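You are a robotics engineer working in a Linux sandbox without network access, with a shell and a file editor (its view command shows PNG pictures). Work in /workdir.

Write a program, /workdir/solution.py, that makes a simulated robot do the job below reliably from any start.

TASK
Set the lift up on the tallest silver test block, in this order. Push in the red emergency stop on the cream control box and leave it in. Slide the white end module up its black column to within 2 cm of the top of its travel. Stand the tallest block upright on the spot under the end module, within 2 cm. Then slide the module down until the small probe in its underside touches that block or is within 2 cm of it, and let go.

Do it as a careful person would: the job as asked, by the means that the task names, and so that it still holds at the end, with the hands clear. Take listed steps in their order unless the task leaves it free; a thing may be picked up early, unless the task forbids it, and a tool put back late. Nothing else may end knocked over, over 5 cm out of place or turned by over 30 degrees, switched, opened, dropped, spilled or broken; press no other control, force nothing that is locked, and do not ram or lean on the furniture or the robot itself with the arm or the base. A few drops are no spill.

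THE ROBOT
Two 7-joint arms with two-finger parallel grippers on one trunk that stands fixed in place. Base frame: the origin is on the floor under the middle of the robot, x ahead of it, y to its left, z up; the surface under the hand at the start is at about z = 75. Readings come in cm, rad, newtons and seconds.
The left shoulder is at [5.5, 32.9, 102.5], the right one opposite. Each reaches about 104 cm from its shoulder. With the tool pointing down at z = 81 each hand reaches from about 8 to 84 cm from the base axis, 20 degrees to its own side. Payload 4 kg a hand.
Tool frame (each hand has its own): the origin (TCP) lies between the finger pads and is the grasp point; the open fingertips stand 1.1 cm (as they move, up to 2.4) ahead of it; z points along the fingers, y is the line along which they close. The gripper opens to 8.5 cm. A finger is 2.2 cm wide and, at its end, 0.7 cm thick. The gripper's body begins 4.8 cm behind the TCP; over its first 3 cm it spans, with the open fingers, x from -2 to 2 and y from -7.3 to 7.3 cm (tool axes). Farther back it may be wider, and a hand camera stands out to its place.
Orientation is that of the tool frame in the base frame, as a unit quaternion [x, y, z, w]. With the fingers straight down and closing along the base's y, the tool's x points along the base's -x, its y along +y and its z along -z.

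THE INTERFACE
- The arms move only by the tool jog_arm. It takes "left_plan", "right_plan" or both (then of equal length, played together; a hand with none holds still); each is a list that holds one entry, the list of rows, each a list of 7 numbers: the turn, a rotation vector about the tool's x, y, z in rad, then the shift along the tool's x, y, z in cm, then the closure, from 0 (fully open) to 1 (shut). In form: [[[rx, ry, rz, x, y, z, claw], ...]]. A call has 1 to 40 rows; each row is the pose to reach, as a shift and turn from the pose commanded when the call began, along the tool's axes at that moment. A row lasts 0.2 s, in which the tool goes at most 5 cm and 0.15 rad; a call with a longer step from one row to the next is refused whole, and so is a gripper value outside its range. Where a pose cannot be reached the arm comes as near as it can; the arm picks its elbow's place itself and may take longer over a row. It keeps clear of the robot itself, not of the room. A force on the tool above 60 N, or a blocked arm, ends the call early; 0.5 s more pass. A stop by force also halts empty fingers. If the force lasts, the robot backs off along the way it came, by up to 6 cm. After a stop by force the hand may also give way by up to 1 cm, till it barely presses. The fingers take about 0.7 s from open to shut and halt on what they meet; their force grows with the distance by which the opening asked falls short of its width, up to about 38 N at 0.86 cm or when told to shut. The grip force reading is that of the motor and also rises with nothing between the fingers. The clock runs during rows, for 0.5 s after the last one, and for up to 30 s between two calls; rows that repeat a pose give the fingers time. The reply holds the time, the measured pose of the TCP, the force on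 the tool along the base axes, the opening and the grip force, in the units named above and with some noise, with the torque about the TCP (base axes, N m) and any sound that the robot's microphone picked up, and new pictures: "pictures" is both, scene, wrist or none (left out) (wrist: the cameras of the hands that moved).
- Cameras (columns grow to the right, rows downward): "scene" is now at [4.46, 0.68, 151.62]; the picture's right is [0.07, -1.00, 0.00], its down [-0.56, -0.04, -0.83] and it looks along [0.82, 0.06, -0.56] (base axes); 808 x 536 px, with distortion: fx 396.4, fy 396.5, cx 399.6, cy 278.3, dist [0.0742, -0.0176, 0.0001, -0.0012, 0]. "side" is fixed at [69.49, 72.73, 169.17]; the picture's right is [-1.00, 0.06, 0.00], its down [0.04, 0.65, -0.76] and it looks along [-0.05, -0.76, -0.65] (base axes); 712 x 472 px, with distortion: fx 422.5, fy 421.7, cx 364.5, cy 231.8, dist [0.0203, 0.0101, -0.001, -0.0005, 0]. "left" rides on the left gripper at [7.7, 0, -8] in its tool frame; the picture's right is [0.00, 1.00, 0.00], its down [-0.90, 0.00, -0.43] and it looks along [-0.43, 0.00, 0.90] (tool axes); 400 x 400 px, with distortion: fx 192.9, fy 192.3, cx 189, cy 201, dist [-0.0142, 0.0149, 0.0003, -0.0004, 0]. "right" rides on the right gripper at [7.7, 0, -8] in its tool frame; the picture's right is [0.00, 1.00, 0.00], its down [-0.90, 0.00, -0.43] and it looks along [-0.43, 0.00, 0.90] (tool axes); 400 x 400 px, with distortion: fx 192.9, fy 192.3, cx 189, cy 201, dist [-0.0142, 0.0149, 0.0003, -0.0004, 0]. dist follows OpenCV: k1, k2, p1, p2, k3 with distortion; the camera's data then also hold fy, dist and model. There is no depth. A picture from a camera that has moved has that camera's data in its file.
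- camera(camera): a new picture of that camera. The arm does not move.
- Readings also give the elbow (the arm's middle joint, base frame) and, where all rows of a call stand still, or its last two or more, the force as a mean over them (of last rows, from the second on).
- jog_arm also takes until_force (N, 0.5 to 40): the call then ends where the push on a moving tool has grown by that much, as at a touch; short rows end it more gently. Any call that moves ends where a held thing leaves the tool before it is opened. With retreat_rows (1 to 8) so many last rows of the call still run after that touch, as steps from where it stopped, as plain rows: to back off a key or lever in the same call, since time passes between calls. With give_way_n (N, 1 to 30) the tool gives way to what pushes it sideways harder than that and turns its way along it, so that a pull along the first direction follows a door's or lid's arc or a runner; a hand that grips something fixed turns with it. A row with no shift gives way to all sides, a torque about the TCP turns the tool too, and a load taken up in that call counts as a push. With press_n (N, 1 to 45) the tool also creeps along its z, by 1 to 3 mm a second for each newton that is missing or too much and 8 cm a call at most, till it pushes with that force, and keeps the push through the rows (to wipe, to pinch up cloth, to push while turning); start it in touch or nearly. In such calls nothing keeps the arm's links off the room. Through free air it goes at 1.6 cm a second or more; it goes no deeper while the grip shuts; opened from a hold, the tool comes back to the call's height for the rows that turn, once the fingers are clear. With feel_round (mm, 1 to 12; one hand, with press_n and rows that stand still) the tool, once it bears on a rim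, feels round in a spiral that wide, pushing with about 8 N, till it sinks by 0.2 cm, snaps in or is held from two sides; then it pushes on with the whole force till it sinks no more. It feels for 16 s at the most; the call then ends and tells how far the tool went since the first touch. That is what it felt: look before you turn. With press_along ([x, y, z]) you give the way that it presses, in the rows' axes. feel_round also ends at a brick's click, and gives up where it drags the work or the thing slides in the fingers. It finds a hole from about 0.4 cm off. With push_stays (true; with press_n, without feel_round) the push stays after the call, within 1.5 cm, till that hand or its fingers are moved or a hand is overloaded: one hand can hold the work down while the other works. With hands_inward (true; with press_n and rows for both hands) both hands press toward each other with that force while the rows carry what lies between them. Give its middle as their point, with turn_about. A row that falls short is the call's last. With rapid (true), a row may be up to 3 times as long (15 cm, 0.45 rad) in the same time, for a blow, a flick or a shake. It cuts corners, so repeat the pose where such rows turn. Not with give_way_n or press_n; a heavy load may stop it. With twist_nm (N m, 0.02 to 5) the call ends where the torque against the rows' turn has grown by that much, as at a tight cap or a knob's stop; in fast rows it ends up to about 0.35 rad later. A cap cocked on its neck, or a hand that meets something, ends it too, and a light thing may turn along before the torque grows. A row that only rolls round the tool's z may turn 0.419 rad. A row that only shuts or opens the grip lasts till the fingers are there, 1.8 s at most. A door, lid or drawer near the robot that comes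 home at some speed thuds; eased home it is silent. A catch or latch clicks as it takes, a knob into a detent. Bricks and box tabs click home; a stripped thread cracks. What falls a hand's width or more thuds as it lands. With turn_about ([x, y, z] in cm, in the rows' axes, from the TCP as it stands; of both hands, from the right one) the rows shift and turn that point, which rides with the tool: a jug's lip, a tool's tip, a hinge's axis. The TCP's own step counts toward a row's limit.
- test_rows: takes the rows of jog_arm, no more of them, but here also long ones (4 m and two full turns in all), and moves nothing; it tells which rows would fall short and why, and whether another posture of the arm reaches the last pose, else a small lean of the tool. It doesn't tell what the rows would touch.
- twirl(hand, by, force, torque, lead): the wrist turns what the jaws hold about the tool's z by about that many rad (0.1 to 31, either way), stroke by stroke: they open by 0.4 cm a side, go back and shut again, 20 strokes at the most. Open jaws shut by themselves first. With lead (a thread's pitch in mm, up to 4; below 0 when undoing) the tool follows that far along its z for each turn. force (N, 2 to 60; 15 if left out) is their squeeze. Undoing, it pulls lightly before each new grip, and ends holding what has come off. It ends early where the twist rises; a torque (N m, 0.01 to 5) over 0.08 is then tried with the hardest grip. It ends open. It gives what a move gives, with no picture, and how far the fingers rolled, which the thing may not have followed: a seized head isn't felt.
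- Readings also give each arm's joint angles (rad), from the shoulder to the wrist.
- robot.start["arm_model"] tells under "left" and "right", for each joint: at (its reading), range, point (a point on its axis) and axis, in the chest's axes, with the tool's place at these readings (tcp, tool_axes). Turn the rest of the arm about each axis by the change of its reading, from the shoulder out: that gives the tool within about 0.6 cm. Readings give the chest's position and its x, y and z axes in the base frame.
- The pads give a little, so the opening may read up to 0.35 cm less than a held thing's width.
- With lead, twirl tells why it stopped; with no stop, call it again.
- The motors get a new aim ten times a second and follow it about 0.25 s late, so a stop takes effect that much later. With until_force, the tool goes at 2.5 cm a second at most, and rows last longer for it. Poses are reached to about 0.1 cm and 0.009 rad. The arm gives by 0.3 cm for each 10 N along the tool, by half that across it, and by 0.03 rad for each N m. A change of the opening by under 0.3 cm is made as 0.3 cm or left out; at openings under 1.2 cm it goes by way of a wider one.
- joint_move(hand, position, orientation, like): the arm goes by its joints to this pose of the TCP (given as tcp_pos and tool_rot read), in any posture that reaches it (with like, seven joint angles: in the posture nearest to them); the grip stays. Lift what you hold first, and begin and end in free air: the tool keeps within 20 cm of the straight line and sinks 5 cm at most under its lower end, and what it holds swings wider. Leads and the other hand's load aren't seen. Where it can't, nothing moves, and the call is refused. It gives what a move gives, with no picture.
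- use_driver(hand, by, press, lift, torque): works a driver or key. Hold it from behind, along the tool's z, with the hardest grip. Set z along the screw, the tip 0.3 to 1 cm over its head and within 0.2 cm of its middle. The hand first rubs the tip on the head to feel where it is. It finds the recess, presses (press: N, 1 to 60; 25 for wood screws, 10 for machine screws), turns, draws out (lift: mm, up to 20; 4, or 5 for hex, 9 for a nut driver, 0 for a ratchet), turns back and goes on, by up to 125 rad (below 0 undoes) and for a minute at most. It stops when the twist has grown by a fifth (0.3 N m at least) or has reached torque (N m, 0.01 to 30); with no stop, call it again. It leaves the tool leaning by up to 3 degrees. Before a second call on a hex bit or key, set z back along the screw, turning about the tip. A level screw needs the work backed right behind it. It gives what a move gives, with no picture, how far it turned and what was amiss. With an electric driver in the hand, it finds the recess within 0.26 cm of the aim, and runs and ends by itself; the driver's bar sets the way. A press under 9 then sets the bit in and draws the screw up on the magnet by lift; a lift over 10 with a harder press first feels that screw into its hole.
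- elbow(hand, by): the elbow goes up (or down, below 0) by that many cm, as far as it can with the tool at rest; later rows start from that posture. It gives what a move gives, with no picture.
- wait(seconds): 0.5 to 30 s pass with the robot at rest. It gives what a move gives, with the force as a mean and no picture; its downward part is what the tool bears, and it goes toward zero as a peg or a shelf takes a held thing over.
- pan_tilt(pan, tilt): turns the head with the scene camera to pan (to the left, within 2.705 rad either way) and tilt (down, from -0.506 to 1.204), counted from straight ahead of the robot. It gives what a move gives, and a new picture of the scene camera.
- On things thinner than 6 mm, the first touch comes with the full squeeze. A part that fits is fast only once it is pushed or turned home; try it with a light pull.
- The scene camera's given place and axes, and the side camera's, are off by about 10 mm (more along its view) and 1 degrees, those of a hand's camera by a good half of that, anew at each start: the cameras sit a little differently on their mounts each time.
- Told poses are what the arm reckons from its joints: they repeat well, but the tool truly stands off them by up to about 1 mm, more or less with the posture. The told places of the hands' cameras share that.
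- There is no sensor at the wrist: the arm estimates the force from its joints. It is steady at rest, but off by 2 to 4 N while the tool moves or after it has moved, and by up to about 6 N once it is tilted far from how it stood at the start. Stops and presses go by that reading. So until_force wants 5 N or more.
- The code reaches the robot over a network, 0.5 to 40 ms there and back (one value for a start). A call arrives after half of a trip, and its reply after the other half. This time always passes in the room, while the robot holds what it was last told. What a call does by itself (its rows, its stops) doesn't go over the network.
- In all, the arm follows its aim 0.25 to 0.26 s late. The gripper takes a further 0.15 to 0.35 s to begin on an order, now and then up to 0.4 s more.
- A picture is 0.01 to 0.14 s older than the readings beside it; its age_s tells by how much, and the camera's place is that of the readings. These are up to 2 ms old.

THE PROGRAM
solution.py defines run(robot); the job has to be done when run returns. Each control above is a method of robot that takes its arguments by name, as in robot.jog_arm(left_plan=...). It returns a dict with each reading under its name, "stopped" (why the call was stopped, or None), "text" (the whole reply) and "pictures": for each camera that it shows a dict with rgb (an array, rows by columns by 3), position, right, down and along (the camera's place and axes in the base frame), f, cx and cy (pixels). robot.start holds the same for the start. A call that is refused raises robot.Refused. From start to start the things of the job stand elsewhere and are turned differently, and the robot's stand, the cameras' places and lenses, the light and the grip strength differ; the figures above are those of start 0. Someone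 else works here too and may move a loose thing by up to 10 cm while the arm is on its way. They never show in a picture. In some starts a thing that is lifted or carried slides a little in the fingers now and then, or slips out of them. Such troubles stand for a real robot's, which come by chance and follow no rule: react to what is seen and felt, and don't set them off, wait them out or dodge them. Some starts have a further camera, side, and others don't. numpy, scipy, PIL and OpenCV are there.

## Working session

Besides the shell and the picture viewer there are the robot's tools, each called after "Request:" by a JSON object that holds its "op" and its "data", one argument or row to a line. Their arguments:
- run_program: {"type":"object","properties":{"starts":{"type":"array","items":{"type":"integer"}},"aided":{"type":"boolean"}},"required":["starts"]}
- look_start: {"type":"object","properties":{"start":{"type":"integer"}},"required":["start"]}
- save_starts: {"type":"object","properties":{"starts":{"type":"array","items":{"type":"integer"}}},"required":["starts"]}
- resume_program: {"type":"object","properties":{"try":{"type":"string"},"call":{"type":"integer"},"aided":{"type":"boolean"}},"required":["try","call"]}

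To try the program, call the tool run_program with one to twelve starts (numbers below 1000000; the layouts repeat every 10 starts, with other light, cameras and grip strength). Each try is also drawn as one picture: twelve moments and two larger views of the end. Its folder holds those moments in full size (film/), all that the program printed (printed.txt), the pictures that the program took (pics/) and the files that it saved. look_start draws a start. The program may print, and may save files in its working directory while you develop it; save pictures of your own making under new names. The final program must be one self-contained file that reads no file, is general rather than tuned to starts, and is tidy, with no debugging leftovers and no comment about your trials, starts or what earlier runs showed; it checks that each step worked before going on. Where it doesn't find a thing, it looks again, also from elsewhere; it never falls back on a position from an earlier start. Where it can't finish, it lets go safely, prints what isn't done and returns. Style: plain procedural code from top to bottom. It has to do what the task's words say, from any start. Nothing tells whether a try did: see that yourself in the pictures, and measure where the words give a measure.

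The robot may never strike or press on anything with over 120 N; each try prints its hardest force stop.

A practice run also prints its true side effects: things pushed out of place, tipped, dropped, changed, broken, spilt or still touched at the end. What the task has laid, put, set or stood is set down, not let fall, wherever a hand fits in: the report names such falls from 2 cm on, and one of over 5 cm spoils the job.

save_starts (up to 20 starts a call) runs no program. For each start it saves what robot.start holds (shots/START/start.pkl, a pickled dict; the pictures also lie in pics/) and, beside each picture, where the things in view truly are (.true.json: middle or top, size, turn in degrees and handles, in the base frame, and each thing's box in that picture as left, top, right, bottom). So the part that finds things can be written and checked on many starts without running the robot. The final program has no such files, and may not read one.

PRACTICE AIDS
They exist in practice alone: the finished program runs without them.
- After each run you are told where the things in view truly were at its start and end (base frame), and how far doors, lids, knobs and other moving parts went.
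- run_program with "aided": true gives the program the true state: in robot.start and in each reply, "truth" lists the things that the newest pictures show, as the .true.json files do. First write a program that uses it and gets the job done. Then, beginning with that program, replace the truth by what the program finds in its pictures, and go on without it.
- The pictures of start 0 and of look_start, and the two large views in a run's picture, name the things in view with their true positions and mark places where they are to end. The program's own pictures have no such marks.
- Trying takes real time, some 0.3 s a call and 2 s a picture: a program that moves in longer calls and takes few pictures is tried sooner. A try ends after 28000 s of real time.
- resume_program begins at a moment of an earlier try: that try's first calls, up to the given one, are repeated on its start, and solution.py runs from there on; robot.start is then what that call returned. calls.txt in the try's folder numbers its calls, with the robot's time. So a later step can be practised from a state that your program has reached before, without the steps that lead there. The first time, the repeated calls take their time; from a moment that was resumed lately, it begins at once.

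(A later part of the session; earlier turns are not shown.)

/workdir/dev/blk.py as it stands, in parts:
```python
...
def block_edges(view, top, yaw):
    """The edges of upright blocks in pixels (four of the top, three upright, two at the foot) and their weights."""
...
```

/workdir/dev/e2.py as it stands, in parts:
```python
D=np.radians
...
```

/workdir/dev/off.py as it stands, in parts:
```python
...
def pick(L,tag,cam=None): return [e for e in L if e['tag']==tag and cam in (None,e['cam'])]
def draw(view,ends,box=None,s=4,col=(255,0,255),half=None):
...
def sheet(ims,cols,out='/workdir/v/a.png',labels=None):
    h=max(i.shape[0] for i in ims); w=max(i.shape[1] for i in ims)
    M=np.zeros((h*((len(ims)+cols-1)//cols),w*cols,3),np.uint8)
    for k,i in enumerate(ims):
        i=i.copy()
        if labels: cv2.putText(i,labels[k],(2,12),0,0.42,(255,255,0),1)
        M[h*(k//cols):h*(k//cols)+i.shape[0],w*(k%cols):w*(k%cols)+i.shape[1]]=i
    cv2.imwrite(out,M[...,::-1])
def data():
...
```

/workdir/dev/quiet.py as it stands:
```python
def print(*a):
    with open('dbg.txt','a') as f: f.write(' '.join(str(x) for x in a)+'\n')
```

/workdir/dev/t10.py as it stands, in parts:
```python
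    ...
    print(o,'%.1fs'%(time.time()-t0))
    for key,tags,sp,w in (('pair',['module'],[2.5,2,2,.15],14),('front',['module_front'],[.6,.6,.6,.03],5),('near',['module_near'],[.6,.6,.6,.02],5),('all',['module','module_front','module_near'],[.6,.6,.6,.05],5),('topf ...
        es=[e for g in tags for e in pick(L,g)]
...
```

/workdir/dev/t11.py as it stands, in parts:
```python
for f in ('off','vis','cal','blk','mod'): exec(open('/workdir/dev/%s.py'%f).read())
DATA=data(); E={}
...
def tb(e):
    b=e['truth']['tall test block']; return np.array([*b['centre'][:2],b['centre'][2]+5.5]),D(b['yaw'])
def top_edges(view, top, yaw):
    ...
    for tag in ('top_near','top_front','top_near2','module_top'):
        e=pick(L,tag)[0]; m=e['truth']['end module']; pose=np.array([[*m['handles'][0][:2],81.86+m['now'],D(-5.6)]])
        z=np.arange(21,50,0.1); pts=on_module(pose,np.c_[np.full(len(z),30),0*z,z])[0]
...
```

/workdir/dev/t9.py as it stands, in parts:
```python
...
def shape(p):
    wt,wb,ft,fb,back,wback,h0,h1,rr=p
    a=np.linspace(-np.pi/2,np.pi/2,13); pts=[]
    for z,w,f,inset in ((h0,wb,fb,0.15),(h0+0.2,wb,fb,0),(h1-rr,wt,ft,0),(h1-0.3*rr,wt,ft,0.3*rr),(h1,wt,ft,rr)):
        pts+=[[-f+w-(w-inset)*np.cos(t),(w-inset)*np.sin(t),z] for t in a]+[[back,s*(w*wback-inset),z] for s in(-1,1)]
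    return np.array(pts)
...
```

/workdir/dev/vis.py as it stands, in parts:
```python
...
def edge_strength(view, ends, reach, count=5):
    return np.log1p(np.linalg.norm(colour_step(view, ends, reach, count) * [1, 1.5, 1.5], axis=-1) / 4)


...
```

View /workdir/v/a.png

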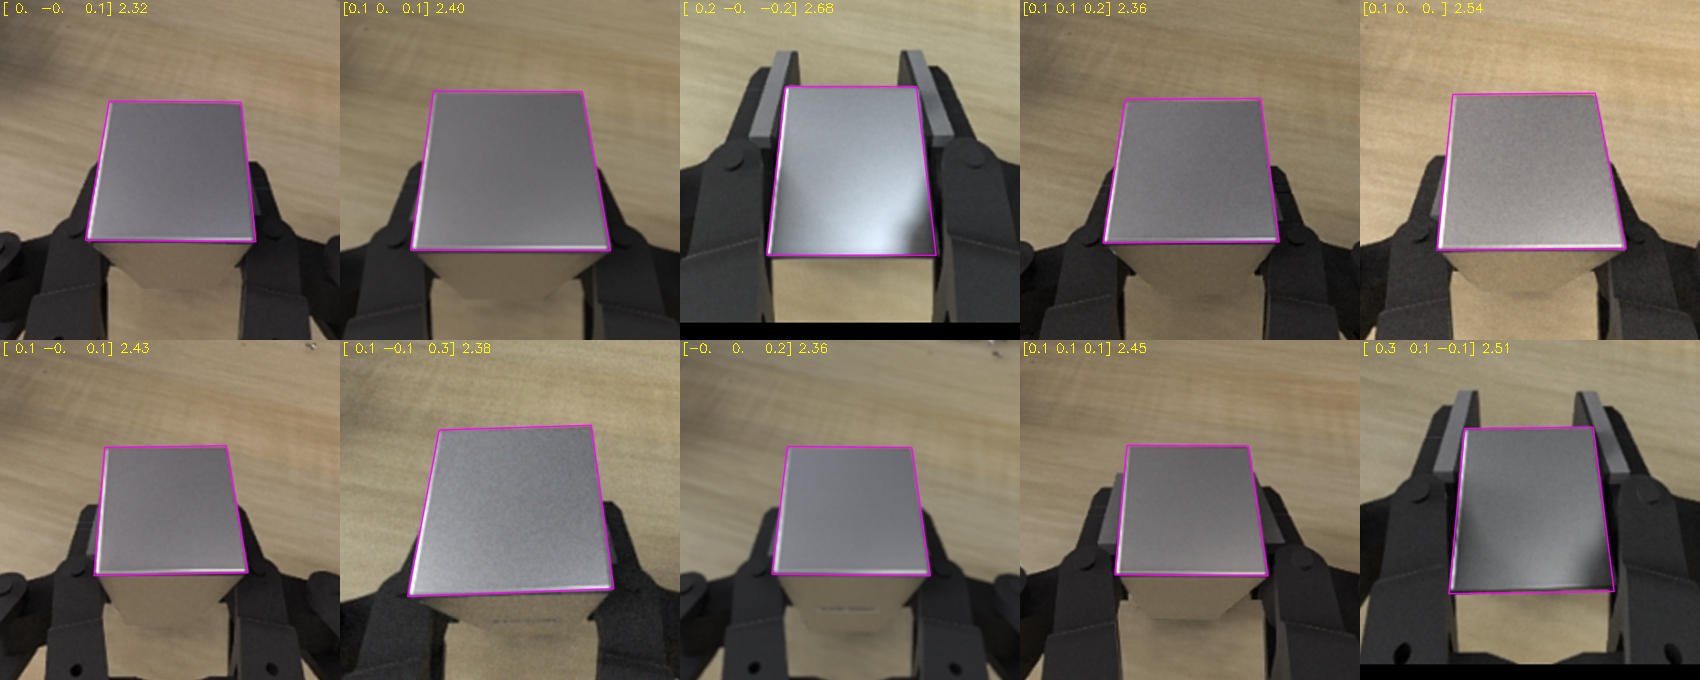

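```bash
cd /workdir; cat > dev/t12.py <<'E'
for f in ('off','vis','cal','blk','mod'): exec(open('/workdir/dev/%s.py'%f).read())
DATA=data(); ims=[];lab=[]
def tb(e):
    b=e['truth']['tall test block']; return np.array([*b['centre'][:2],b['centre'][2]+5.5]),D(b['yaw'])
for r,L in DATA.items():
    o=r[-1]
    for tag in ('down_near','final','gap'):
        if not pick(L,tag): continue
        e=pick(L,tag)[0]; top,yaw=tb(e); v=e['v']
        def sc(tops,reach):
            ends,w=block_edges(v,tops,np.full(len(tops),yaw)); w=w*[1,1,0,0,2,2,2,1,1]
            return (edge_strength(v,ends,reach)*w).sum(-1)/w.sum(-1)
        g=np.c_[np.mgrid[-1:1.01:.1,-1:1.01:.1].reshape(2,-1).T,np.zeros(441)]
        s=sc(top+g,2); b=g[s.argmax()]
        oth=[sc(top+g+[dx,dy,0],2).max() for dx,dy in ((0,7),(0,-7),(-8,0),(-4,0),(0,2.5),(0,-2.5))]
        o+=' | %s %s %.2f %s'%(tag,b[:2],s.max(),np.round(oth,2))
        if tag!='down_near': ims.append(draw(v,block_edges(v,(top+b)[None],np.array([yaw]))[0][0][[0,1,4,5,6,7,8]],s=2.4,half=45)); lab.append(tag+' %.1f'%(e['truth']['end module']['now']-4.14))
    print(o)
sheet(ims,8,labels=lab)
E
python3 dev/t12.py
```

```text
0 | down_near [0.  0.9] 0.79 [0.34 0.29 0.52 0.45 0.67 0.44] | gap [0.6 0. ] 1.11 [0.21 0.31 0.36 0.48 0.48 0.69]
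1 | down_near [0.1 0. ] 0.91 [0.41 0.25 0.25 0.49 0.42 0.44] | final [0.4 0. ] 1.24 [0.23 0.26 0.49 0.52 0.48 0.74] | gap [0.6 0. ] 1.24 [0.19 0.53 0.39 0.53 0.52 0.68]
2 | down_near [0.1 0.1] 1.01 [0.23 0.27 0.19 0.43 0.53 0.62] | final [0.1 0.3] 1.21 [0.3  0.31 0.45 0.48 0.61 0.77] | gap [0.  0.2] 1.22 [0.29 0.36 0.34 0.5  0.58 0.76]
3 | down_near [0.3 0.1] 0.78 [0.36 0.25 0.32 0.61 0.72 0.35] | final [-0.2  0.1] 1.12 [0.26 0.3  0.42 0.64 0.56 0.65] | gap [0.1 0.1] 1.26 [0.23 0.48 0.57 0.65 0.51 0.81]
4 | down_near [0.1 0. ] 0.86 [0.28 0.34 0.74 0.79 0.8  0.52] | final [0.3 0. ] 1.23 [0.34 0.32 0.51 0.69 0.55 0.67] | gap [ 0.4 -0.1] 1.40 [0.31 0.54 0.64 0.64 0.57 0.83]
5 | down_near [0.4 1. ] 0.91 [0.75 0.33 0.23 0.69 0.69 0.44] | final [0.3 0.2] 1.24 [0.24 0.26 0.49 0.69 0.61 0.67] | gap [0.5 0. ] 1.35 [0.2  0.38 0.58 0.62 0.61 0.7 ]
6 | down_near [0.2 1. ] 0.91 [0.26 0.29 0.7  0.62 0.87 0.45] | final [0.8 0.2] 1.14 [0.37 0.32 0.55 0.61 0.59 0.66] | gap [1.  0.1] 1.12 [0.3  0.32 0.52 0.54 0.53 0.71]
7 | down_near [ 0.3 -0.1] 0.69 [0.83 0.56 0.13 0.1  0.48 0.58] | final [0.1 0. ] 1.11 [0.2  0.23 0.39 0.63 0.47 0.69] | gap [0.4 0. ] 1.21 [0.16 0.47 0.48 0.61 0.53 0.66]
8 | down_near [0.6 1. ] 0.80 [0.3  0.28 0.59 0.47 0.58 0.46] | final [ 0.5 -0.2] 1.15 [0.29 0.27 0.46 0.49 0.49 0.65] | gap [ 0.7 -0.2] 1.36 [0.22 0.49 0.41 0.58 0.53 0.66]
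9 | down_near [0.2 0.1] 1.18 [0.23 0.29 0.9  0.88 0.52 0.64] | final [0.2 0.3] 1.27 [0.29 0.31 0.46 0.69 0.57 0.73] | gap [0.  0.3] 1.33 [0.26 0.4  0.55 0.64 0.61 0.74]
```

View /workdir/v/a.png

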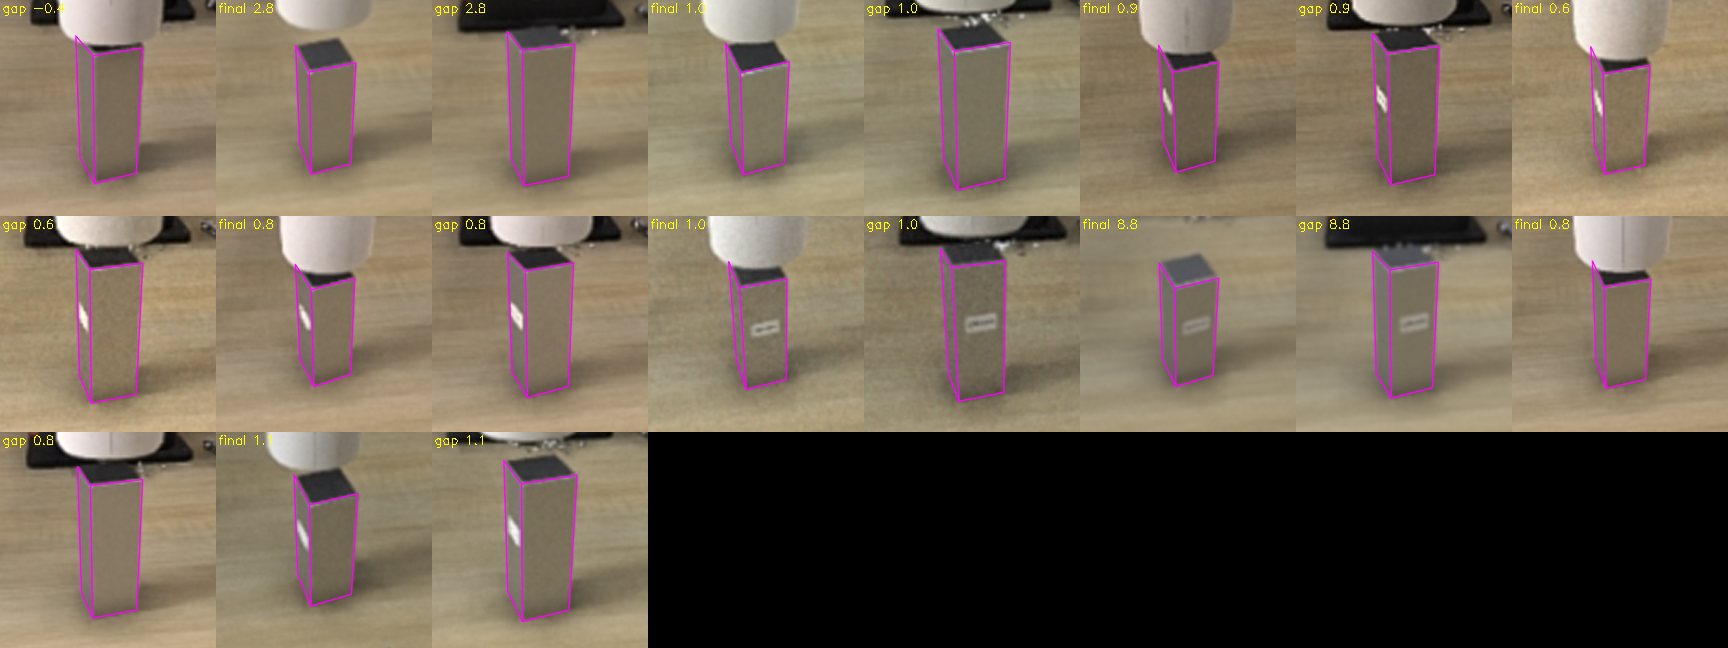

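Create /workdir/dev/main.py:
```python
"""Sets the lift up on the tallest silver test block.

The head camera proposes where things are, and the hand cameras measure them by fitting their outlines.
Lengths are in cm and angles in rad, in the base frame unless said otherwise.
"""
import cv2
import numpy as np
from scipy.optimize import least_squares
from scipy.spatial.transform import Rotation as Rot

UP = np.array([0.0, 0.0, 1.0])
HANDS = ('left', 'right')
HAND_CAMERA = np.array([7.7, 0.0, -8.0])        # in the tool's axes
HEAD_POSES = ((0.3, 0.68), (-0.3, 0.68), (0.0, 0.5), (0.6, 0.8), (-0.6, 0.8), (0.0, 0.9))
TABLE = 75.0
STOP_HEIGHT = 7.0                               # of the stop's cap over the table, roughly
BLOCK_COUNT = 3
BLOCK_WIDTH = 3.6
BLOCK_GRIP = 3.8                                # the grip lies this far under a block's top
BLOCK_PITCH = np.radians(30)                    # leaning so little, the hand fits under the raised module
CARRY_HEIGHT = 2.0
SHELL_WIDTH = 7.1
MODULE_GRIP = 13.1                              # the grip lies this far over the probe's tip
COLUMN_BEHIND = 30.0                            # from the probe to the column's front
COLUMN_OVER = 31.3                              # from the probe's tip to the column's top, at the top of travel
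PROBE_GAP = 0.5


# ---------------------------------------------------------------- geometry

def unit(v):
    return v / (np.linalg.norm(v, axis=-1, keepdims=True) + 1e-9)


def heading(az):
    return np.stack([np.cos(az), np.sin(az), 0 * az], -1)


def bearing(origin, target):
    return np.arctan2(target[1] - origin[1], target[0] - origin[0])


def apart(a, b):
    """The distance between two points, seen from above."""
    return np.linalg.norm((a - b)[:2])


def quarter_turn(angle):
    """The angle less whole quarter turns, between -45 and 45 degrees."""
    return (angle + np.pi / 4) % (np.pi / 2) - np.pi / 4


def at_height(origin, through, z):
    """Where the line from origin through a point has the height z."""
    return origin + (through - origin) * np.asarray((z - origin[2]) / (through[..., 2] - origin[2]))[..., None]


def tool_frame(az, pitch):
    """Tool axes that point toward az and down by pitch, with the fingers side by side and the camera on top."""
    z = np.cos(pitch) * heading(az) - np.sin(pitch) * UP
    x = np.sin(pitch) * heading(az) + np.cos(pitch) * UP
    return np.column_stack([x, np.cross(z, x), z])


# ---------------------------------------------------------------- arms

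def tcp(rig, hand):
    return np.array(rig['now'][hand + '_tcp_pos'], float)


def tool_axes(rig, hand):
    return Rot.from_quat(rig['now'][hand + '_tool_rot']).as_matrix()


def opening(rig, hand):
    return rig['now'][hand + '_gripper_width']


def shoulder(rig, hand):
    return np.array(rig['arms'][hand]['point'][1]) + rig['now']['chest position']


def nearer_hand(rig, point):
    return min(HANDS, key=lambda hand: apart(shoulder(rig, hand), point))


def tool_at(rig, hand, angles):
    """The tool's place and axes at these joint angles."""
    arm = rig['arms'][hand]
    R, shift = np.eye(3), np.array(rig['now']['chest position'], float)
    for point, axis, turn in zip(np.array(arm['point']), np.array(arm['axis']), angles - np.array(arm['at'])):
        joint = R @ point + shift
        R = R @ cv2.Rodrigues(unit(axis) * turn)[0]
        shift = joint - R @ point
    return R @ arm['tcp'] + shift, R @ np.array(arm['tool_axes']).T


def posture(rig, hand, p, R, swivel=0.0):
    """Joint angles for a tool pose, or None. The elbow is on top at swivel 0 and level, on the inside, at 1.57."""
    low, high = np.array(rig['arms'][hand]['range']).T
    az = (1 if hand == 'right' else -1) * bearing(shoulder(rig, hand), p - 31 * R[:, 2])
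    wish = np.array([az + 0.3 * swivel, 0.6 + 0.6 * swivel, swivel, 1.4, 0, 0, -swivel])
    weight = np.array([0.02, 0.02, 0.5, 0.02, 0.03, 0.02, 0.03])

    def error(angles):
        at, axes = tool_at(rig, hand, angles)
        return np.r_[at - p, 30 * Rot.from_matrix(axes @ R.T).as_rotvec(), weight * (angles - wish)]

    seeds = [np.clip(wish + bend * np.eye(7)[5], low + 0.2, high - 0.2) for bend in (0.6, -0.6)]
    fits = [least_squares(error, seed, bounds=(low + 0.15, high - 0.15), xtol=1e-4, ftol=1e-4) for seed in seeds]
    best = min(fits, key=lambda fit: fit.cost)
    return best.x if np.linalg.norm(best.fun[:6]) < 0.15 else None


def swing(rig, hand, p, R, swivel=0.0):
    """Moves through free air by the joints; tells whether the hand got there."""
    angles = posture(rig, hand, p, R, swivel)
    if angles is None:
        return False
    try:
        rig['now'] = rig['robot'].joint_move(hand=hand, position=p.tolist(), like=angles.tolist(),
                                             orientation=Rot.from_matrix(R).as_quat().tolist())
    except rig['robot'].Refused:
        return False
    note_axes(rig, hand, R)
    return np.linalg.norm(tcp(rig, hand) - p) < 1


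def jog(rig, hand, shift, R=None, claw=None, step=3.0, **options):
    """Shifts the tool in a straight line while it turns to R; tells whether the move ran to its end."""
    start = rig['axes'][hand]
    R = start if R is None else R
    if claw is not None:
        rig['claw'][hand] = claw
    move = np.r_[Rot.from_matrix(start.T @ R).as_rotvec(), start.T @ shift]
    count = int(np.clip(np.ceil(max(np.linalg.norm(move[3:]) / step, np.linalg.norm(move[:3]) / 0.1)), 1, 40))
    rows = [[*(move * k / count).tolist(), rig['claw'][hand]] for k in range(1, count + 1)]
    rig['now'] = rig['robot'].jog_arm(**{hand + '_plan': [rows]}, pictures='none', **options)
    note_axes(rig, hand, R)
    return not rig['now']['stopped']


def note_axes(rig, hand, R):
    """Keeps the commanded axes, from which the next rows count, unless the tool fell well short of them."""
    reached = tool_axes(rig, hand)
    rig['axes'][hand] = R if Rot.from_matrix(R.T @ reached).magnitude() < 0.08 else reached


def go(rig, hand, p, R=None, **options):
    return jog(rig, hand, p - tcp(rig, hand), R, **options)


def set_claw(rig, hand, claw):
    jog(rig, hand, np.zeros(3), claw=claw)


def back_off(rig, hand, by):
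    jog(rig, hand, -by * rig['axes'][hand][:, 2], step=2.0)


def park(rig, hand):
    """Takes the hand up and aside, out of the head camera's view."""
    side = 1 if hand == 'left' else -1
    p = np.array([45.0, 52.0 * side, TABLE + 39])
    if np.linalg.norm(tcp(rig, hand) - p) < 1:
        return
    if tcp(rig, hand)[2] < TABLE + 21:
        jog(rig, hand, (TABLE + 23 - tcp(rig, hand)[2]) * UP)
    if not swing(rig, hand, p, tool_frame(-side * np.radians(15), np.radians(55))):
        raise RuntimeError(f'the {hand} arm cannot move aside')


# ---------------------------------------------------------------- pictures

def as_view(picture):
    """A picture with its camera's axes, and its colours as lightness, redness and yellowness."""
    lab = cv2.cvtColor(picture['rgb'].astype(np.float32) / 255, cv2.COLOR_RGB2Lab)
    return dict(picture, lab=cv2.GaussianBlur(lab, (0, 0), 0.6), position=np.array(picture['position'], float),
                axes=np.array([picture['right'], picture['down'], picture['along']], float))


def to_pixels(view, seen):
    """The pixels of points that are given in the camera's own axes."""
    depth = np.maximum(seen[..., 2], 0.1)
    x, y = np.clip(seen[..., 0] / depth, -2, 2), np.clip(seen[..., 1] / depth, -2, 2)
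    k1, k2, p1, p2, k3 = view['dist']
    r = x * x + y * y
    gain = 1 + r * (k1 + r * (k2 + r * k3))
    return np.stack([view['f'] * (x * gain + 2 * p1 * x * y + p2 * (r + 2 * x * x)) + view['cx'],
                     view['fy'] * (y * gain + 2 * p2 * x * y + p1 * (r + 2 * y * y)) + view['cy']], -1)


def project(view, points):
    return to_pixels(view, (points - view['position']) @ view['axes'].T)


def in_picture(view, points):
    pixels = project(view, points)
    size = np.array(view['lab'].shape[1::-1])
    ahead = (points - view['position']) @ view['axes'][2] > 3
    return ahead & ((pixels > 4) & (pixels < size - 4)).all(-1)


def sight(view, pixel):
    """The direction in which a pixel looks."""
    lens = np.array([[view['f'], 0, view['cx']], [0, view['fy'], view['cy']], [0, 0, 1]])
    x, y = cv2.undistortPoints(np.array([[pixel]], float), lens, np.array(view['dist'], float))[0, 0]
    return unit(np.array([x, y, 1]) @ view['axes'])


def colours_at(view, pixels):
    flat = pixels.reshape(-1, 2).astype(np.float32)
    grid = np.resize(flat, (len(flat) // 1024 + 1, 1024, 2))
    colours = cv2.remap(view['lab'], grid, None, cv2.INTER_LINEAR, borderMode=cv2.BORDER_REPLICATE)
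    return colours.reshape(-1, 3)[:len(flat)].reshape(*pixels.shape[:-1], 3)


def colour_step(view, ends, reach, count=5):
    """The mean change of colour across lines whose two ends are given in pixels, up to reach pixels to each side."""
    start, run = ends[..., :1, :], ends[..., 1:, :] - ends[..., :1, :]
    points = start + run * ((np.arange(count) + 1) / (count + 1))[:, None]
    across = unit(run[..., ::-1] * [1, -1]) * reach
    return np.mean([colours_at(view, points + k * across) - colours_at(view, points - k * across)
                    for k in (1 / 3, 2 / 3, 1)], axis=(0, -2))


def edge_strength(view, ends, reach, count=5):
    return np.log1p(np.linalg.norm(colour_step(view, ends, reach, count) * [1, 1.5, 1.5], axis=-1) / 4)


def climb(score, guess, spread, reach, rounds, count=300):
    """Cross-entropy search for the numbers with the best score(trials, reach), while the reach narrows."""
    chance = np.random.default_rng(0)
    best, cover = np.array(guess, float), np.diag(np.square(spread))
    for reach in np.geomspace(reach, 1.5, rounds):
        trials = np.vstack([best, chance.multivariate_normal(best, cover, count)])
        elite = trials[np.argsort(-score(trials, reach))[:count // 10]]
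        best = elite.mean(0)
        cover = 1.2 * np.cov(elite.T) + 0.1 * cover
    return best, score(best[None], reach)[0]


def fit_mount(views, p, R, width):
    """How a hand's camera is shifted and rolled on its mount, from the dark outline of the open finger pads."""
    half, tip, root, inner, outer = 1.05, 1.0, -2.6, width / 2, width / 2 + 0.7
    pad = np.array([[-half, outer, root], [-half, inner, root], [-half, inner, tip],
                    [half, inner, tip], [half, outer, tip], [half, outer, tip - 0.9]])
    edges = np.stack([pad[:-1], pad[1:]], 1)
    edges = np.concatenate([edges, edges[:, ::-1] * [1, -1, 1]])
    view = dict(views[-1], lab=np.mean([v['lab'] for v in views], axis=0))
    seen = (edges @ R.T + p - view['position']) @ view['axes'].T
    spread = np.array([0.4, 0.4, 0.6, 0.008])

    def score(trials, reach):
        moved = seen - trials[:, None, None, :3]
        rolled = moved - trials[:, None, None, 3:] * np.cross([0, 0, 1], moved)
        step = colour_step(view, to_pixels(view, rolled), reach)[..., 0]
        return (np.sign(step) * np.sqrt(np.abs(step))).mean(-1) - 0.02 * np.square(trials / spread).sum(-1)

    return climb(score, np.zeros(4), spread, 9, 20, 500)


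def mounted(view, mount):
    roll = Rot.from_rotvec([0, 0, mount[3]]).as_matrix()
    return dict(view, position=view['position'] + mount[:3] @ view['axes'], axes=roll.T @ view['axes'])


def raw_view(rig, hand):
    """A picture from the hand; one with open fingers also refines what is known of the camera's mount."""
    view = as_view(rig['robot'].camera(camera=hand)['pictures'][hand])
    if opening(rig, hand) > 8.4:
        rig['finger views'][hand].append(view)
        mount, score = fit_mount(rig['finger views'][hand], tcp(rig, hand), tool_axes(rig, hand), opening(rig, hand))
        if score > 2:
            rig['mount'][hand] = mount
    return view


def hand_view(rig, hand):
    view = raw_view(rig, hand)
    return mounted(view, rig['mount'][hand])


def head_view(rig, pan, tilt):
    for hand in HANDS:
        park(rig, hand)
    rig['now'] = rig['robot'].pan_tilt(pan=pan, tilt=tilt)
    return as_view(rig['now']['pictures']['scene'])


def view_pair(rig, hand, p, R, swivel=0.0):
    """Two pictures from either side of a tool pose; none if it is out of reach."""
    aside = 8 * R[:, 1]
    if posture(rig, hand, p + aside, R, swivel) is None:
        return []
    park(rig, 'left' if hand == 'right' else 'right')
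    if not swing(rig, hand, p - aside, R, swivel):
        return []
    first = raw_view(rig, hand)
    go(rig, hand, p + aside)
    second = hand_view(rig, hand)
    return [mounted(first, rig['mount'][hand]), second]


def look_down_at(rig, target, turn=0.0):
    """A pair of pictures from the nearer hand, with the target above the fingers."""
    hand = nearer_hand(rig, target)
    az = bearing(shoulder(rig, hand), target) + turn
    for elevation in np.radians([55, 68, 80]):
        R = tool_frame(az, elevation - np.radians(12))
        views = view_pair(rig, hand, target - 36 * tool_frame(az, elevation)[:, 2] - R @ HAND_CAMERA, R)
        if views:
            return views
    return []


# ---------------------------------------------------------------- the emergency stop

def sight_stop(view):
    """The line of sight to a red cap of about 3 cm with a yellow collar, or None."""
    _, red, yellow = np.moveaxis(view['lab'], -1, 0)
    caps = cv2.morphologyEx(((red > 25) & (red > 0.9 * yellow)).astype(np.uint8), cv2.MORPH_CLOSE, np.ones((3, 3)))
    collar = (yellow > 36) & (np.abs(red) < 0.5 * yellow)
    rows, columns = np.indices(caps.shape)
    best, most = None, 0.2
    for outline in cv2.findContours(caps, cv2.RETR_EXTERNAL, cv2.CHAIN_APPROX_SIMPLE)[0]:
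        blob = cv2.moments(cv2.convexHull(outline))
        if blob['m00'] < 15:
            continue
        middle, radius = np.array([blob['m10'], blob['m01']]) / blob['m00'], np.sqrt(blob['m00'] / np.pi)
        ray = sight(view, middle)
        depth = (TABLE + STOP_HEIGHT - view['position'][2]) / min(ray[2], -0.05) * (ray @ view['axes'][2])
        share = (collar & (np.hypot(columns - middle[0], rows - middle[1]) < 2.3 * radius)).sum() / blob['m00']
        if 1.0 < radius * depth / view['f'] < 2.4 and share > most:
            best, most = ray, share
    return best


def stop_at_height(view, z):
    ray = sight_stop(view)
    return None if ray is None else at_height(view['position'], view['position'] + ray, z)


def locate_stop(rig):
    """The top of the stop's cap, where the lines of sight from two hand pictures meet."""
    for look, pose in enumerate(HEAD_POSES):
        guess = stop_at_height(head_view(rig, *pose), TABLE + STOP_HEIGHT)
        views = [] if guess is None else look_down_at(rig, guess, 0.4 * (look % 2))
        rays = [sight_stop(view) for view in views]
        if not rays or any(ray is None for ray in rays):
            continue
        across = [np.eye(3) - np.outer(ray, ray) for ray in rays]
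        cap = np.linalg.solve(sum(across), sum(a @ view['position'] for a, view in zip(across, views)))
        if np.linalg.norm(across[0] @ (cap - views[0]['position'])) < 0.5 and abs(cap[2] - TABLE - STOP_HEIGHT) < 3:
            return cap
    raise RuntimeError('the emergency stop was not found')


def push_cap(rig, hand, cap):
    """Centres the shut fingers over the cap and pushes; tells whether it was heard or seen to stay in."""
    for _ in range(4):
        go(rig, hand, cap + 7 * UP, claw=1.0, step=2.0)
        before = stop_at_height(hand_view(rig, hand), cap[2] - 0.4)
        if before is None:
            return False
        cap = before + 0.4 * UP
        if apart(cap, tcp(rig, hand)) < 0.6:
            break
    else:
        return False
    above = tcp(rig, hand)
    go(rig, hand, cap + 4 * UP, step=1.0, until_force=15)
    jog(rig, hand, -4 * UP, step=0.25, until_force=25)
    clicked = 'click' in str(rig['now'].get('heard'))
    go(rig, hand, above, step=2.0)
    view = hand_view(rig, hand)
    sunk = [stop_at_height(view, before[2] - depth) for depth in (0, 0.7)]
    return clicked or (sunk[0] is not None and apart(sunk[1], before) < min(apart(sunk[0], before), 0.2))


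def press_stop(rig):
    for _ in range(3):
        cap = locate_stop(rig)
        hand = nearer_hand(rig, cap)
        if not swing(rig, hand, cap + 18 * UP, tool_frame(bearing(shoulder(rig, hand), cap), np.pi / 2)):
            continue
        set_claw(rig, hand, 1.0)
        pressed = push_cap(rig, hand, cap)
        back_off(rig, hand, 11)
        set_claw(rig, hand, 0.0)
        if pressed:
            return
    raise RuntimeError('the emergency stop does not stay in')


# ---------------------------------------------------------------- finding the module

def shell_points():
    """The module's white shell, a D-shaped prism, from the probe's tip; x runs along its arm toward the column."""
    arc = np.linspace(-np.pi / 2, np.pi / 2, 13)
    points = []
    for z, radius in ((1.3, 3.4), (1.6, 3.5), (19.3, 3.65), (19.85, 3.4), (20.05, 2.9)):
        points += [[-radius * np.cos(a), radius * np.sin(a), z] for a in arc] + [[4.6, -radius, z], [4.6, radius, z]]
    return np.array(points)


def on_module(poses, points):
    """Points of the module in the base frame, for each pose: x, y, z of the probe's tip and the arm's direction."""
    along, across = heading(poses[:, 3:]), heading(poses[:, 3:] + np.pi / 2)
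    return poses[:, None, :3] + points[:, :1] * along + points[:, 1:2] * across + points[:, 2:] * UP


def shell_outline(view, pose, count):
    """Evenly spread points of the shell that make its outline in a picture."""
    shell = shell_points()
    pixels = project(view, on_module(pose[None], shell)[0])
    loop = cv2.convexHull(pixels.astype(np.float32), returnPoints=False)[:, 0]
    loop = np.r_[loop, loop[0]]
    length = np.r_[0, np.cumsum(np.linalg.norm(np.diff(pixels[loop], axis=0), axis=1))]
    return np.stack([np.interp(np.linspace(0, length[-1], count + 1), length, axis) for axis in shell[loop].T], -1)


def unlike_white(colours):
    return np.maximum(np.hypot(colours[..., 1], colours[..., 2]) - 9, 0) / 6 + np.maximum(55 - colours[..., 0], 0) / 20


def module_score(views, poses, reach, count=40):
    scores = []
    for view in views:
        pixels = project(view, on_module(poses, shell_outline(view, poses.mean(0), count)))
        strength = edge_strength(view, np.stack([pixels[:, :-1], pixels[:, 1:]], 2), reach, 2)
        middle = pixels.mean(1, keepdims=True)
        filling = colours_at(view, middle + (pixels - middle) * np.resize([0.75, 0.4], count + 1)[:, None])
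        scores.append(strength.mean(-1) - np.minimum(unlike_white(filling), 1.5).mean(-1))
    return np.mean(scores, 0)


def fit_module(views, module, spread, reach):
    """The module's pose near the given one; a spread of 0 holds that part of the pose."""
    pose, score = climb(lambda trials, reach: module_score(views, trials, reach),
                        np.r_[module['tip'], module['az']], spread, reach, 16)
    return dict(tip=pose[:3], az=pose[3], score=score)


def scan_module(view):
    """The best fit of the shell anywhere over the bench, or None."""
    guesses = []
    for az in np.radians(np.arange(-40, 41, 5)):
        turn, distance, z = np.mgrid[-0.045:0.045:0.009, 55:115:4, TABLE + 3:TABLE + 40:1.5].reshape(3, -1)
        tips = view['position'] * [1, 1, 0] + distance[:, None] * heading(az + turn) + z[:, None] * UP
        axis = tips[:, None] + np.array([3, 8, 13, 18])[:, None] * UP
        white = (in_picture(view, axis) & (unlike_white(colours_at(view, project(view, axis))) < 0.4)).all(-1)
        if white.any():
            poses = np.c_[tips, az + turn][white]
            score = module_score([view], poses, 4, 16)
            guesses.append(dict(tip=poses[score.argmax(), :3], az=poses[score.argmax(), 3], score=score.max()))
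    guesses.sort(key=lambda guess: -guess['score'])
    fits = [fit_module([view], guess, [2, 0.7, 1.5, 0.1], 4) for guess in guesses[:3]]
    return max((fit for fit in fits if fit['score'] > 1.35), key=lambda fit: fit['score'], default=None)


def module_grip(module):
    """The level tool pose that holds the shell by its sides."""
    return module['tip'] + MODULE_GRIP * UP - 0.3 * heading(module['az']), tool_frame(module['az'], 0.0)


def locate_module(rig):
    for pose in HEAD_POSES[1:] + HEAD_POSES[:1]:
        guess = scan_module(head_view(rig, *pose))
        if guess is None:
            continue
        grip, R = module_grip(guess)
        views = view_pair(rig, nearer_hand(rig, grip), grip - 21 * R[:, 2] + 7 * UP, R, 1.3)
        module = views and fit_module(views, guess, [2.5, 2, 2, 0.05], 14)
        if module and module['score'] > 1.05:
            return module
    raise RuntimeError('the end module was not found')


def travel_left(view, module):
    """How far the module can still rise, going by the top of its black column."""
    z = np.arange(21, 65, 0.1)
    line = on_module(np.r_[module['tip'], module['az']][None], np.c_[np.full(len(z), COLUMN_BEHIND), 0 * z, z])[0]
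    dark = in_picture(view, line) & (colours_at(view, project(view, line))[:, 0] < 33)
    return z[dark].max() - COLUMN_OVER if dark.any() else np.inf


# ---------------------------------------------------------------- sliding the module

def remeasure_module(view, module, spread):
    """The module's place in a close picture; its height is sought widely, since only that can change."""
    poses = np.r_[module['tip'], module['az']] + np.arange(-8, 8.1, 0.25)[:, None] * [0, 0, 1, 0]
    guess = dict(module, tip=poses[module_score([view], poses, 6).argmax(), :3])
    seen = fit_module([view], guess, [spread, spread, 0.4, 0], 6)
    return seen if seen['score'] > 1.05 else None


def take_module(rig, hand, module, swivel):
    """Measures the module from just before it and grips it. Gives it as measured; None leaves the hand clear."""
    grip, R = module_grip(module)
    if np.linalg.norm(tcp(rig, hand) - grip) > 30 and not swing(rig, hand, grip - 19 * R[:, 2], R, swivel):
        return None
    module = swing(rig, hand, grip - 10 * R[:, 2], R, swivel) and remeasure_module(hand_view(rig, hand), module, 0.6)
    if module:
        grip, R = module_grip(module)
        go(rig, hand, grip - 7 * R[:, 2], step=1.5)
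        go(rig, hand, grip, step=0.5, until_force=12)
        if np.linalg.norm(tcp(rig, hand) - grip) < 0.8:
            set_claw(rig, hand, 1.0)
            if abs(opening(rig, hand) - SHELL_WIDTH) < 0.6:
                return module
            set_claw(rig, hand, 0.0)
    back_off(rig, hand, 10)
    return None


def release_module(rig, hand, module):
    """Lets go and backs off; gives the module as it is then seen, or None, and that picture."""
    expected = dict(module, tip=np.r_[module['tip'][:2], tcp(rig, hand)[2] - MODULE_GRIP])
    set_claw(rig, hand, 0.0)
    back_off(rig, hand, 10)
    view = hand_view(rig, hand)
    back_off(rig, hand, 9)
    return remeasure_module(view, expected, 0.2), view


def raise_module(rig):
    """Slides the module up till it holds the hand back. With its elbow level the arm lifts best."""
    module = None
    for swivel in (1.55, 1.3, 1.7, 1.55):
        module = module or locate_module(rig)
        hand = nearer_hand(rig, module['tip'])
        module = take_module(rig, hand, module, swivel)
        if module is None:
            continue
        for aim in tcp(rig, hand)[2] + 3 * np.arange(1, 13):
            if not jog(rig, hand, 3 * UP, step=0.6) or aim - tcp(rig, hand)[2] > 1.5:
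                break
        module, view = release_module(rig, hand, module)
        if module and travel_left(view, module) < 1.3:
            return module
    raise RuntimeError('the end module does not go to the top')


def lower_module(rig, module, block):
    """Slides the module down till its probe is just over the block; gives the module as it is left."""
    for swivel in (1.3, 1.1, 1.5, 1.3):
        module = module or locate_module(rig)
        hand = nearer_hand(rig, module['tip'])
        module = take_module(rig, hand, module, swivel)
        if module is None:
            continue
        goal = tcp(rig, hand)[2] + block['top'][2] + PROBE_GAP - module['tip'][2]
        for _ in range(4):
            drop = tcp(rig, hand)[2] - goal
            if drop < 0.2:
                break
            jog(rig, hand, -drop * UP, step=0.8 if drop > 4 else 0.3, until_force=35)
        module, _ = release_module(rig, hand, module)
        if module and module['tip'][2] - block['top'][2] < 1.4:
            return module
    raise RuntimeError('the end module does not come down to the block')


# ---------------------------------------------------------------- finding blocks

def top_corners(top, yaw):
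    return top[:, None] + BLOCK_WIDTH / np.sqrt(2) * heading(yaw[:, None] + np.pi / 4 + np.arange(4) * np.pi / 2)


def block_edges(view, top, yaw):
    """The edges of upright blocks in pixels, and how much each counts.

    They are the two near and two far edges of the top, the three nearest upright ones and two at the foot.
    """
    to_eye = view['position'] - top
    toward = np.arctan2(to_eye[:, 1], to_eye[:, 0])
    nearest = toward + quarter_turn(yaw + np.pi / 4 - toward)
    upper = top_corners(top, nearest - 3 * np.pi / 4)
    corners = project(view, np.concatenate([upper, upper[:, :3] * [1, 1, 0] + TABLE * UP], 1))
    facing = (heading(nearest[:, None] + [-np.pi / 4, np.pi / 4]) * to_eye[:, None]).sum(-1) - BLOCK_WIDTH / 2
    left, right = np.clip(facing.T / np.linalg.norm(to_eye, axis=-1) / 0.15, 0, 1) / 2
    one = np.ones(len(top))
    return (corners[:, [[0, 1], [1, 2], [2, 3], [3, 0], [0, 4], [1, 5], [2, 6], [4, 5], [5, 6]]],
            np.stack([one, one, one, one, left, one / 2, right, left, right], -1))


def unlike_silver(view, corners):
    """How patchy, coloured or dark the faces with these corner pixels are; 0 for plain silver."""
    middle = corners.mean(-2, keepdims=True)
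    rim = np.concatenate([corners, (corners + np.roll(corners, 1, -2)) / 2], -2)
    colours = colours_at(view, np.concatenate([middle, middle + 0.65 * (rim - middle)], -2))
    light, red, yellow = np.moveaxis(colours.mean(-2), -1, 0)
    patchy = np.linalg.norm(colours.std(-2) * [0.5, 1.5, 1.5], axis=-1)
    return np.log1p((patchy / 6) ** 2) + np.maximum(np.hypot(red, yellow) - 9, 0) / 8 + np.maximum(38 - light, 0) / 10


def top_score(view, top, yaw, reach, count, silver):
    corners = project(view, top_corners(top, yaw))
    strength = edge_strength(view, corners[:, [[0, 1], [1, 2], [2, 3], [3, 0]]], reach, count)
    return strength.mean(-1) + strength.min(-1) - silver * unlike_silver(view, corners)


def block_score(views, top, yaw, reach):
    scores = []
    for view in views:
        ends, weights = block_edges(view, top, yaw)
        strength = edge_strength(view, ends, reach)
        scores.append(np.average(strength, -1, weights) + 0.4 * strength[:, :4].min(-1)
                      - unlike_silver(view, ends[:, :4, 0]))
    return np.mean(scores, 0)


def square_tops(view, low, high, z, count):
    """The silver squares at the height z that stand out most in a picture, between two corners of the bench."""
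    tops = np.mgrid[low[0]:high[0]:0.4, low[1]:high[1]:0.4, z:z + 1:2].reshape(3, -1).T
    colour = colours_at(view, project(view, tops))
    tops = tops[in_picture(view, tops) & (colour[:, 0] > 25) & (np.hypot(colour[:, 1], colour[:, 2]) < 14)]
    if not len(tops):
        return []
    reach = max(2.0, 0.6 * view['f'] / np.linalg.norm(tops - view['position'], axis=1).mean())
    yaws = np.arange(6) * np.pi / 12
    scores = np.array([top_score(view, tops, np.full(len(tops), yaw), reach, 2, 1.5) for yaw in yaws])
    score, yaw = scores.max(0), yaws[scores.argmax(0)]
    squares = []
    while len(squares) < count and score.max() > 0.5:
        best = score.argmax()
        squares.append(dict(top=tops[best], yaw=yaw[best], score=score[best]))
        score[np.linalg.norm(tops - tops[best], axis=1) < 2.5] = 0
    return squares


def fit_block(views, square, heights):
    """The upright block whose top is the given square of the first picture."""
    eye = views[0]['position']
    tops = at_height(eye, square['top'], heights)
    top = tops[block_score(views, tops, np.full(len(tops), square['yaw']), 2.5).argmax()]

    def moved(trials):
        return at_height(eye, top + trials[:, :3] * [1, 1, 0], top[2] + trials[:, 2])

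    best, score = climb(lambda trials, reach: block_score(views, moved(trials), trials[:, 3], reach),
                        [0, 0, 0, square['yaw']], [0.3, 0.3, 0.5, 0.12], 3, 9, 200)
    return dict(top=moved(best[None])[0], yaw=best[3], score=score)


def blocks_around(views, top, leeway):
    """The blocks within 15 cm of a place whose height is within leeway of it, the clearest first."""
    squares = square_tops(views[0], top - 15, top + 15, top[2], 4) if views else []
    blocks = [fit_block(views, square, top[2] + np.arange(-leeway, leeway + 0.1, 0.25)) for square in squares]
    return sorted((block for block in blocks if block['score'] > 1.3 and abs(block['top'][2] - top[2]) < leeway + 0.5),
                  key=lambda block: -block['score'])


def locate_tallest(rig, spot, known=None):
    """Measures every block that the head can see and gives the tallest, which has to match one known from before."""
    blocks = []
    for look, bar in enumerate((2.7, 2.4, 2.2)):
        squares = [square for pose in HEAD_POSES[2 * look:2 * look + 2]
                   for square in square_tops(head_view(rig, *pose), (32, -62), (spot[0] + 8, 62), TABLE + 9.5, 5)]
        tried = []
        for square in sorted(squares, key=lambda square: -square['score']):
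            place = square['top']
            if square['score'] < bar or any(apart(place, other) < 6.5 for other in tried + [b['top'] for b in blocks]):
                continue
            tried.append(place)
            for block in blocks_around(look_down_at(rig, place, (0, 0.4, -0.4)[look]), place, 5):
                if all(apart(block['top'], other['top']) > 3 for other in blocks):
                    blocks.append(block)
        tallest = max(blocks, key=lambda block: block['top'][2], default=None)
        if tallest and (tallest['top'][2] > known['top'][2] - 1 if known else len(blocks) >= BLOCK_COUNT or look == 2):
            return tallest
    raise RuntimeError('the tallest block was not found')


def resight_block(rig, hand, block, leeway):
    """The block as the hand sees it now, or None."""
    return next(iter(blocks_around([hand_view(rig, hand)], block['top'], leeway)), None)


def held_top(rig, hand):
    """The middle of the top of the block between the fingers, or None."""
    if abs(opening(rig, hand) - BLOCK_WIDTH) > 0.5:
        return None
    view, grip = hand_view(rig, hand), tcp(rig, hand)
    az = bearing(np.zeros(2), tool_axes(rig, hand)[:, 2])
    axes = np.array([heading(az), heading(az + np.pi / 2), UP])

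    def score(trials, reach):
        return top_score(view, grip + trials[:, :3] @ axes, az + trials[:, 3], reach, 7, 0.4)

    grid = np.mgrid[-3:2.5:0.12, -0.3:0.31:0.15, 0:5:0.15, 0:1].reshape(4, -1).T
    best, fit = climb(score, grid[score(grid, 5).argmax()], [0.1, 0.1, 0.15, 0.03], 5, 8, 200)
    return grip + best[:3] @ axes if fit > 1.9 else None


def stands_under(rig, module, block):
    """Whether the block is still in its place, seen from low down since the module hides its top."""
    hand = nearer_hand(rig, module['tip'])
    for turn in (0, 0.3):
        az = module['az'] + turn
        if not swing(rig, hand, block['top'] - 22 * heading(az) + 12 * UP, tool_frame(az, np.radians(10)), 0.3):
            continue
        view = hand_view(rig, hand)
        tops = block['top'] + np.mgrid[-1:1.01:0.1, -1:1.01:0.1, 0:1].reshape(3, -1).T
        ends, weights = block_edges(view, tops, np.full(len(tops), block['yaw']))
        if np.average(edge_strength(view, ends, 2), -1, weights * [1, 1, 0, 0, 2, 2, 2, 1, 1]).max() > 0.9:
            return True
    return False


# ---------------------------------------------------------------- moving the block

def block_grip(block, az):
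    """The tool pose that holds the block square to its faces, pointing about toward az."""
    return block['top'] - BLOCK_GRIP * UP, tool_frame(az + quarter_turn(block['yaw'] - az), BLOCK_PITCH)


def hover_before(rig, hand, block):
    """Swings to above and before the handiest face of the block; gives the way the hand points, or None."""
    ahead = bearing(shoulder(rig, hand), block['top'])
    turns = quarter_turn(block['yaw'] - ahead) + np.array([0, -np.pi / 2, np.pi / 2])
    for az in ahead + turns[np.argsort(np.abs(turns))]:
        grip, R = block_grip(block, az)
        if all(posture(rig, hand, grip - back * R[:, 2], R, 0.4) is not None for back in (0, 8)):
            if swing(rig, hand, grip - 12 * heading(az) + 16 * UP, R, 0.4):
                return az
    return None


def take_block(rig, hand, block):
    """Closes in on the block, looking at it on the way, and grips it. Gives it as last seen, and whether it is held."""
    az = hover_before(rig, hand, block)
    if az is None:
        raise RuntimeError('the tallest block is out of reach')
    for leeway, back in ((1.25, 8), (0.5, 0)):
        seen = resight_block(rig, hand, block, leeway)
        if seen is None or apart(seen['top'], block['top']) > 2 or abs(quarter_turn(seen['yaw'] - az)) > 0.25:
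            return seen, False
        grip, R = block_grip(seen, az)
        go(rig, hand, grip - 7.5 * R[:, 2], R)
        block = dict(seen, top=np.r_[seen['top'][:2], block['top'][2]]) if back else seen
    if go(rig, hand, grip, step=1.0, until_force=12):
        set_claw(rig, hand, 1.0)
        if abs(opening(rig, hand) - BLOCK_WIDTH) < 0.5:
            return block, True
        set_claw(rig, hand, 0.0)
    back_off(rig, hand, 8)
    return block, False


def set_down(rig, hand, height):
    """Lowers the held block, whose foot is about that high over the table, till it bears; lets go and backs off."""
    goal = tcp(rig, hand)[2] - height - 0.3
    for _ in range(2):
        if tcp(rig, hand)[2] - goal > 0.45:
            jog(rig, hand, (goal - tcp(rig, hand)[2]) * UP, step=0.2, until_force=10)
    set_claw(rig, hand, 0.0)
    back_off(rig, hand, 8)


def carry_block(rig, hand, block, spot):
    """Carries the block low over the table and sets it down on the spot, or sooner if it slides in the fingers.

    Gives the block where it should now stand.
    """
    top = held_top(rig, hand)
    if top is None:
        set_down(rig, hand, 0)
        return block
    standing, final = top[2], bearing(shoulder(rig, hand), spot)
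    jog(rig, hand, CARRY_HEIGHT * UP, step=0.5)
    height = CARRY_HEIGHT
    for _ in range(8):
        az = bearing(np.zeros(2), rig['axes'][hand][:, 2])
        share = 1 / np.ceil(apart(spot, top) / 15 + 0.01)
        R = tool_frame(az + share * (final - az), BLOCK_PITCH)
        whole = jog(rig, hand, share * (spot - top) * [1, 1, 0], R, step=1.5)
        top = held_top(rig, hand)
        if top is None:
            top = tcp(rig, hand)
            break
        height = top[2] - standing
        if not whole or height < CARRY_HEIGHT - 1 or apart(spot, top) < 0.35:
            break
    az = bearing(np.zeros(2), rig['axes'][hand][:, 2])
    set_down(rig, hand, height)
    return dict(block, top=np.r_[top[:2], block['top'][2]], yaw=az)


def place_block(rig, module):
    """Stands the tallest block under the probe; gives it as it is seen there."""
    spot = module['tip']
    hand = nearer_hand(rig, spot)
    block = locate_tallest(rig, spot)
    for _ in range(10):
        park(rig, 'left' if hand == 'right' else 'right')
        seen, held = take_block(rig, hand, block)
        if held:
            block = carry_block(rig, hand, seen, spot)
            seen = resight_block(rig, hand, block, 0.5)
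        if tcp(rig, hand)[2] < TABLE + 20:
            jog(rig, hand, 13 * UP - 6 * unit(rig['axes'][hand][:, 2] * [1, 1, 0]))
        if seen and apart(seen['top'], spot) < 0.9:
            return seen
        block = seen or locate_tallest(rig, spot, block)
    raise RuntimeError('the tallest block does not get onto the spot')


# ---------------------------------------------------------------- the job

def let_go(rig):
    """Puts down what a hand still holds and takes the hands clear."""
    for hand in HANDS:
        try:
            if rig['claw'][hand] and abs(opening(rig, hand) - BLOCK_WIDTH) < 0.5:
                set_down(rig, hand, CARRY_HEIGHT)
            elif rig['claw'][hand]:
                set_claw(rig, hand, 0.0)
                back_off(rig, hand, 15)
            park(rig, hand)
        except (RuntimeError, rig['robot'].Refused) as trouble:
            print(f'The {hand} hand stays where it is: {trouble}')


def run(robot):
    rig = {'robot': robot, 'now': robot.start, 'arms': robot.start['arm_model'],
           'claw': {hand: 0.0 for hand in HANDS}, 'mount': {hand: np.zeros(4) for hand in HANDS},
           'finger views': {hand: [] for hand in HANDS}}
    rig['axes'] = {hand: tool_axes(rig, hand) for hand in HANDS}
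    steps = ['push in the emergency stop', 'slide the module up', 'stand the block under it', 'slide the module down']
    done = 0
    try:
        press_stop(rig)
        for _ in range(3):
            done = 1
            module = raise_module(rig)
            done = 2
            block = place_block(rig, module)
            done = 3
            module = lower_module(rig, module, block)
            if stands_under(rig, module, block):
                done = 4
                print(f"Done: the block stands {apart(block['top'], module['tip']):.1f} cm off the spot, "
                      f"and the probe is {module['tip'][2] - block['top'][2]:.1f} cm over it.")
                break
        else:
            done = 2
            raise RuntimeError('the block is not seen under the lowered module')
    except (RuntimeError, robot.Refused) as trouble:
        print(f"Not done: {', '.join(steps[done:])}; {trouble}.")
    let_go(rig)
```

```text
New file created successfully at /workdir/dev/main.py
```

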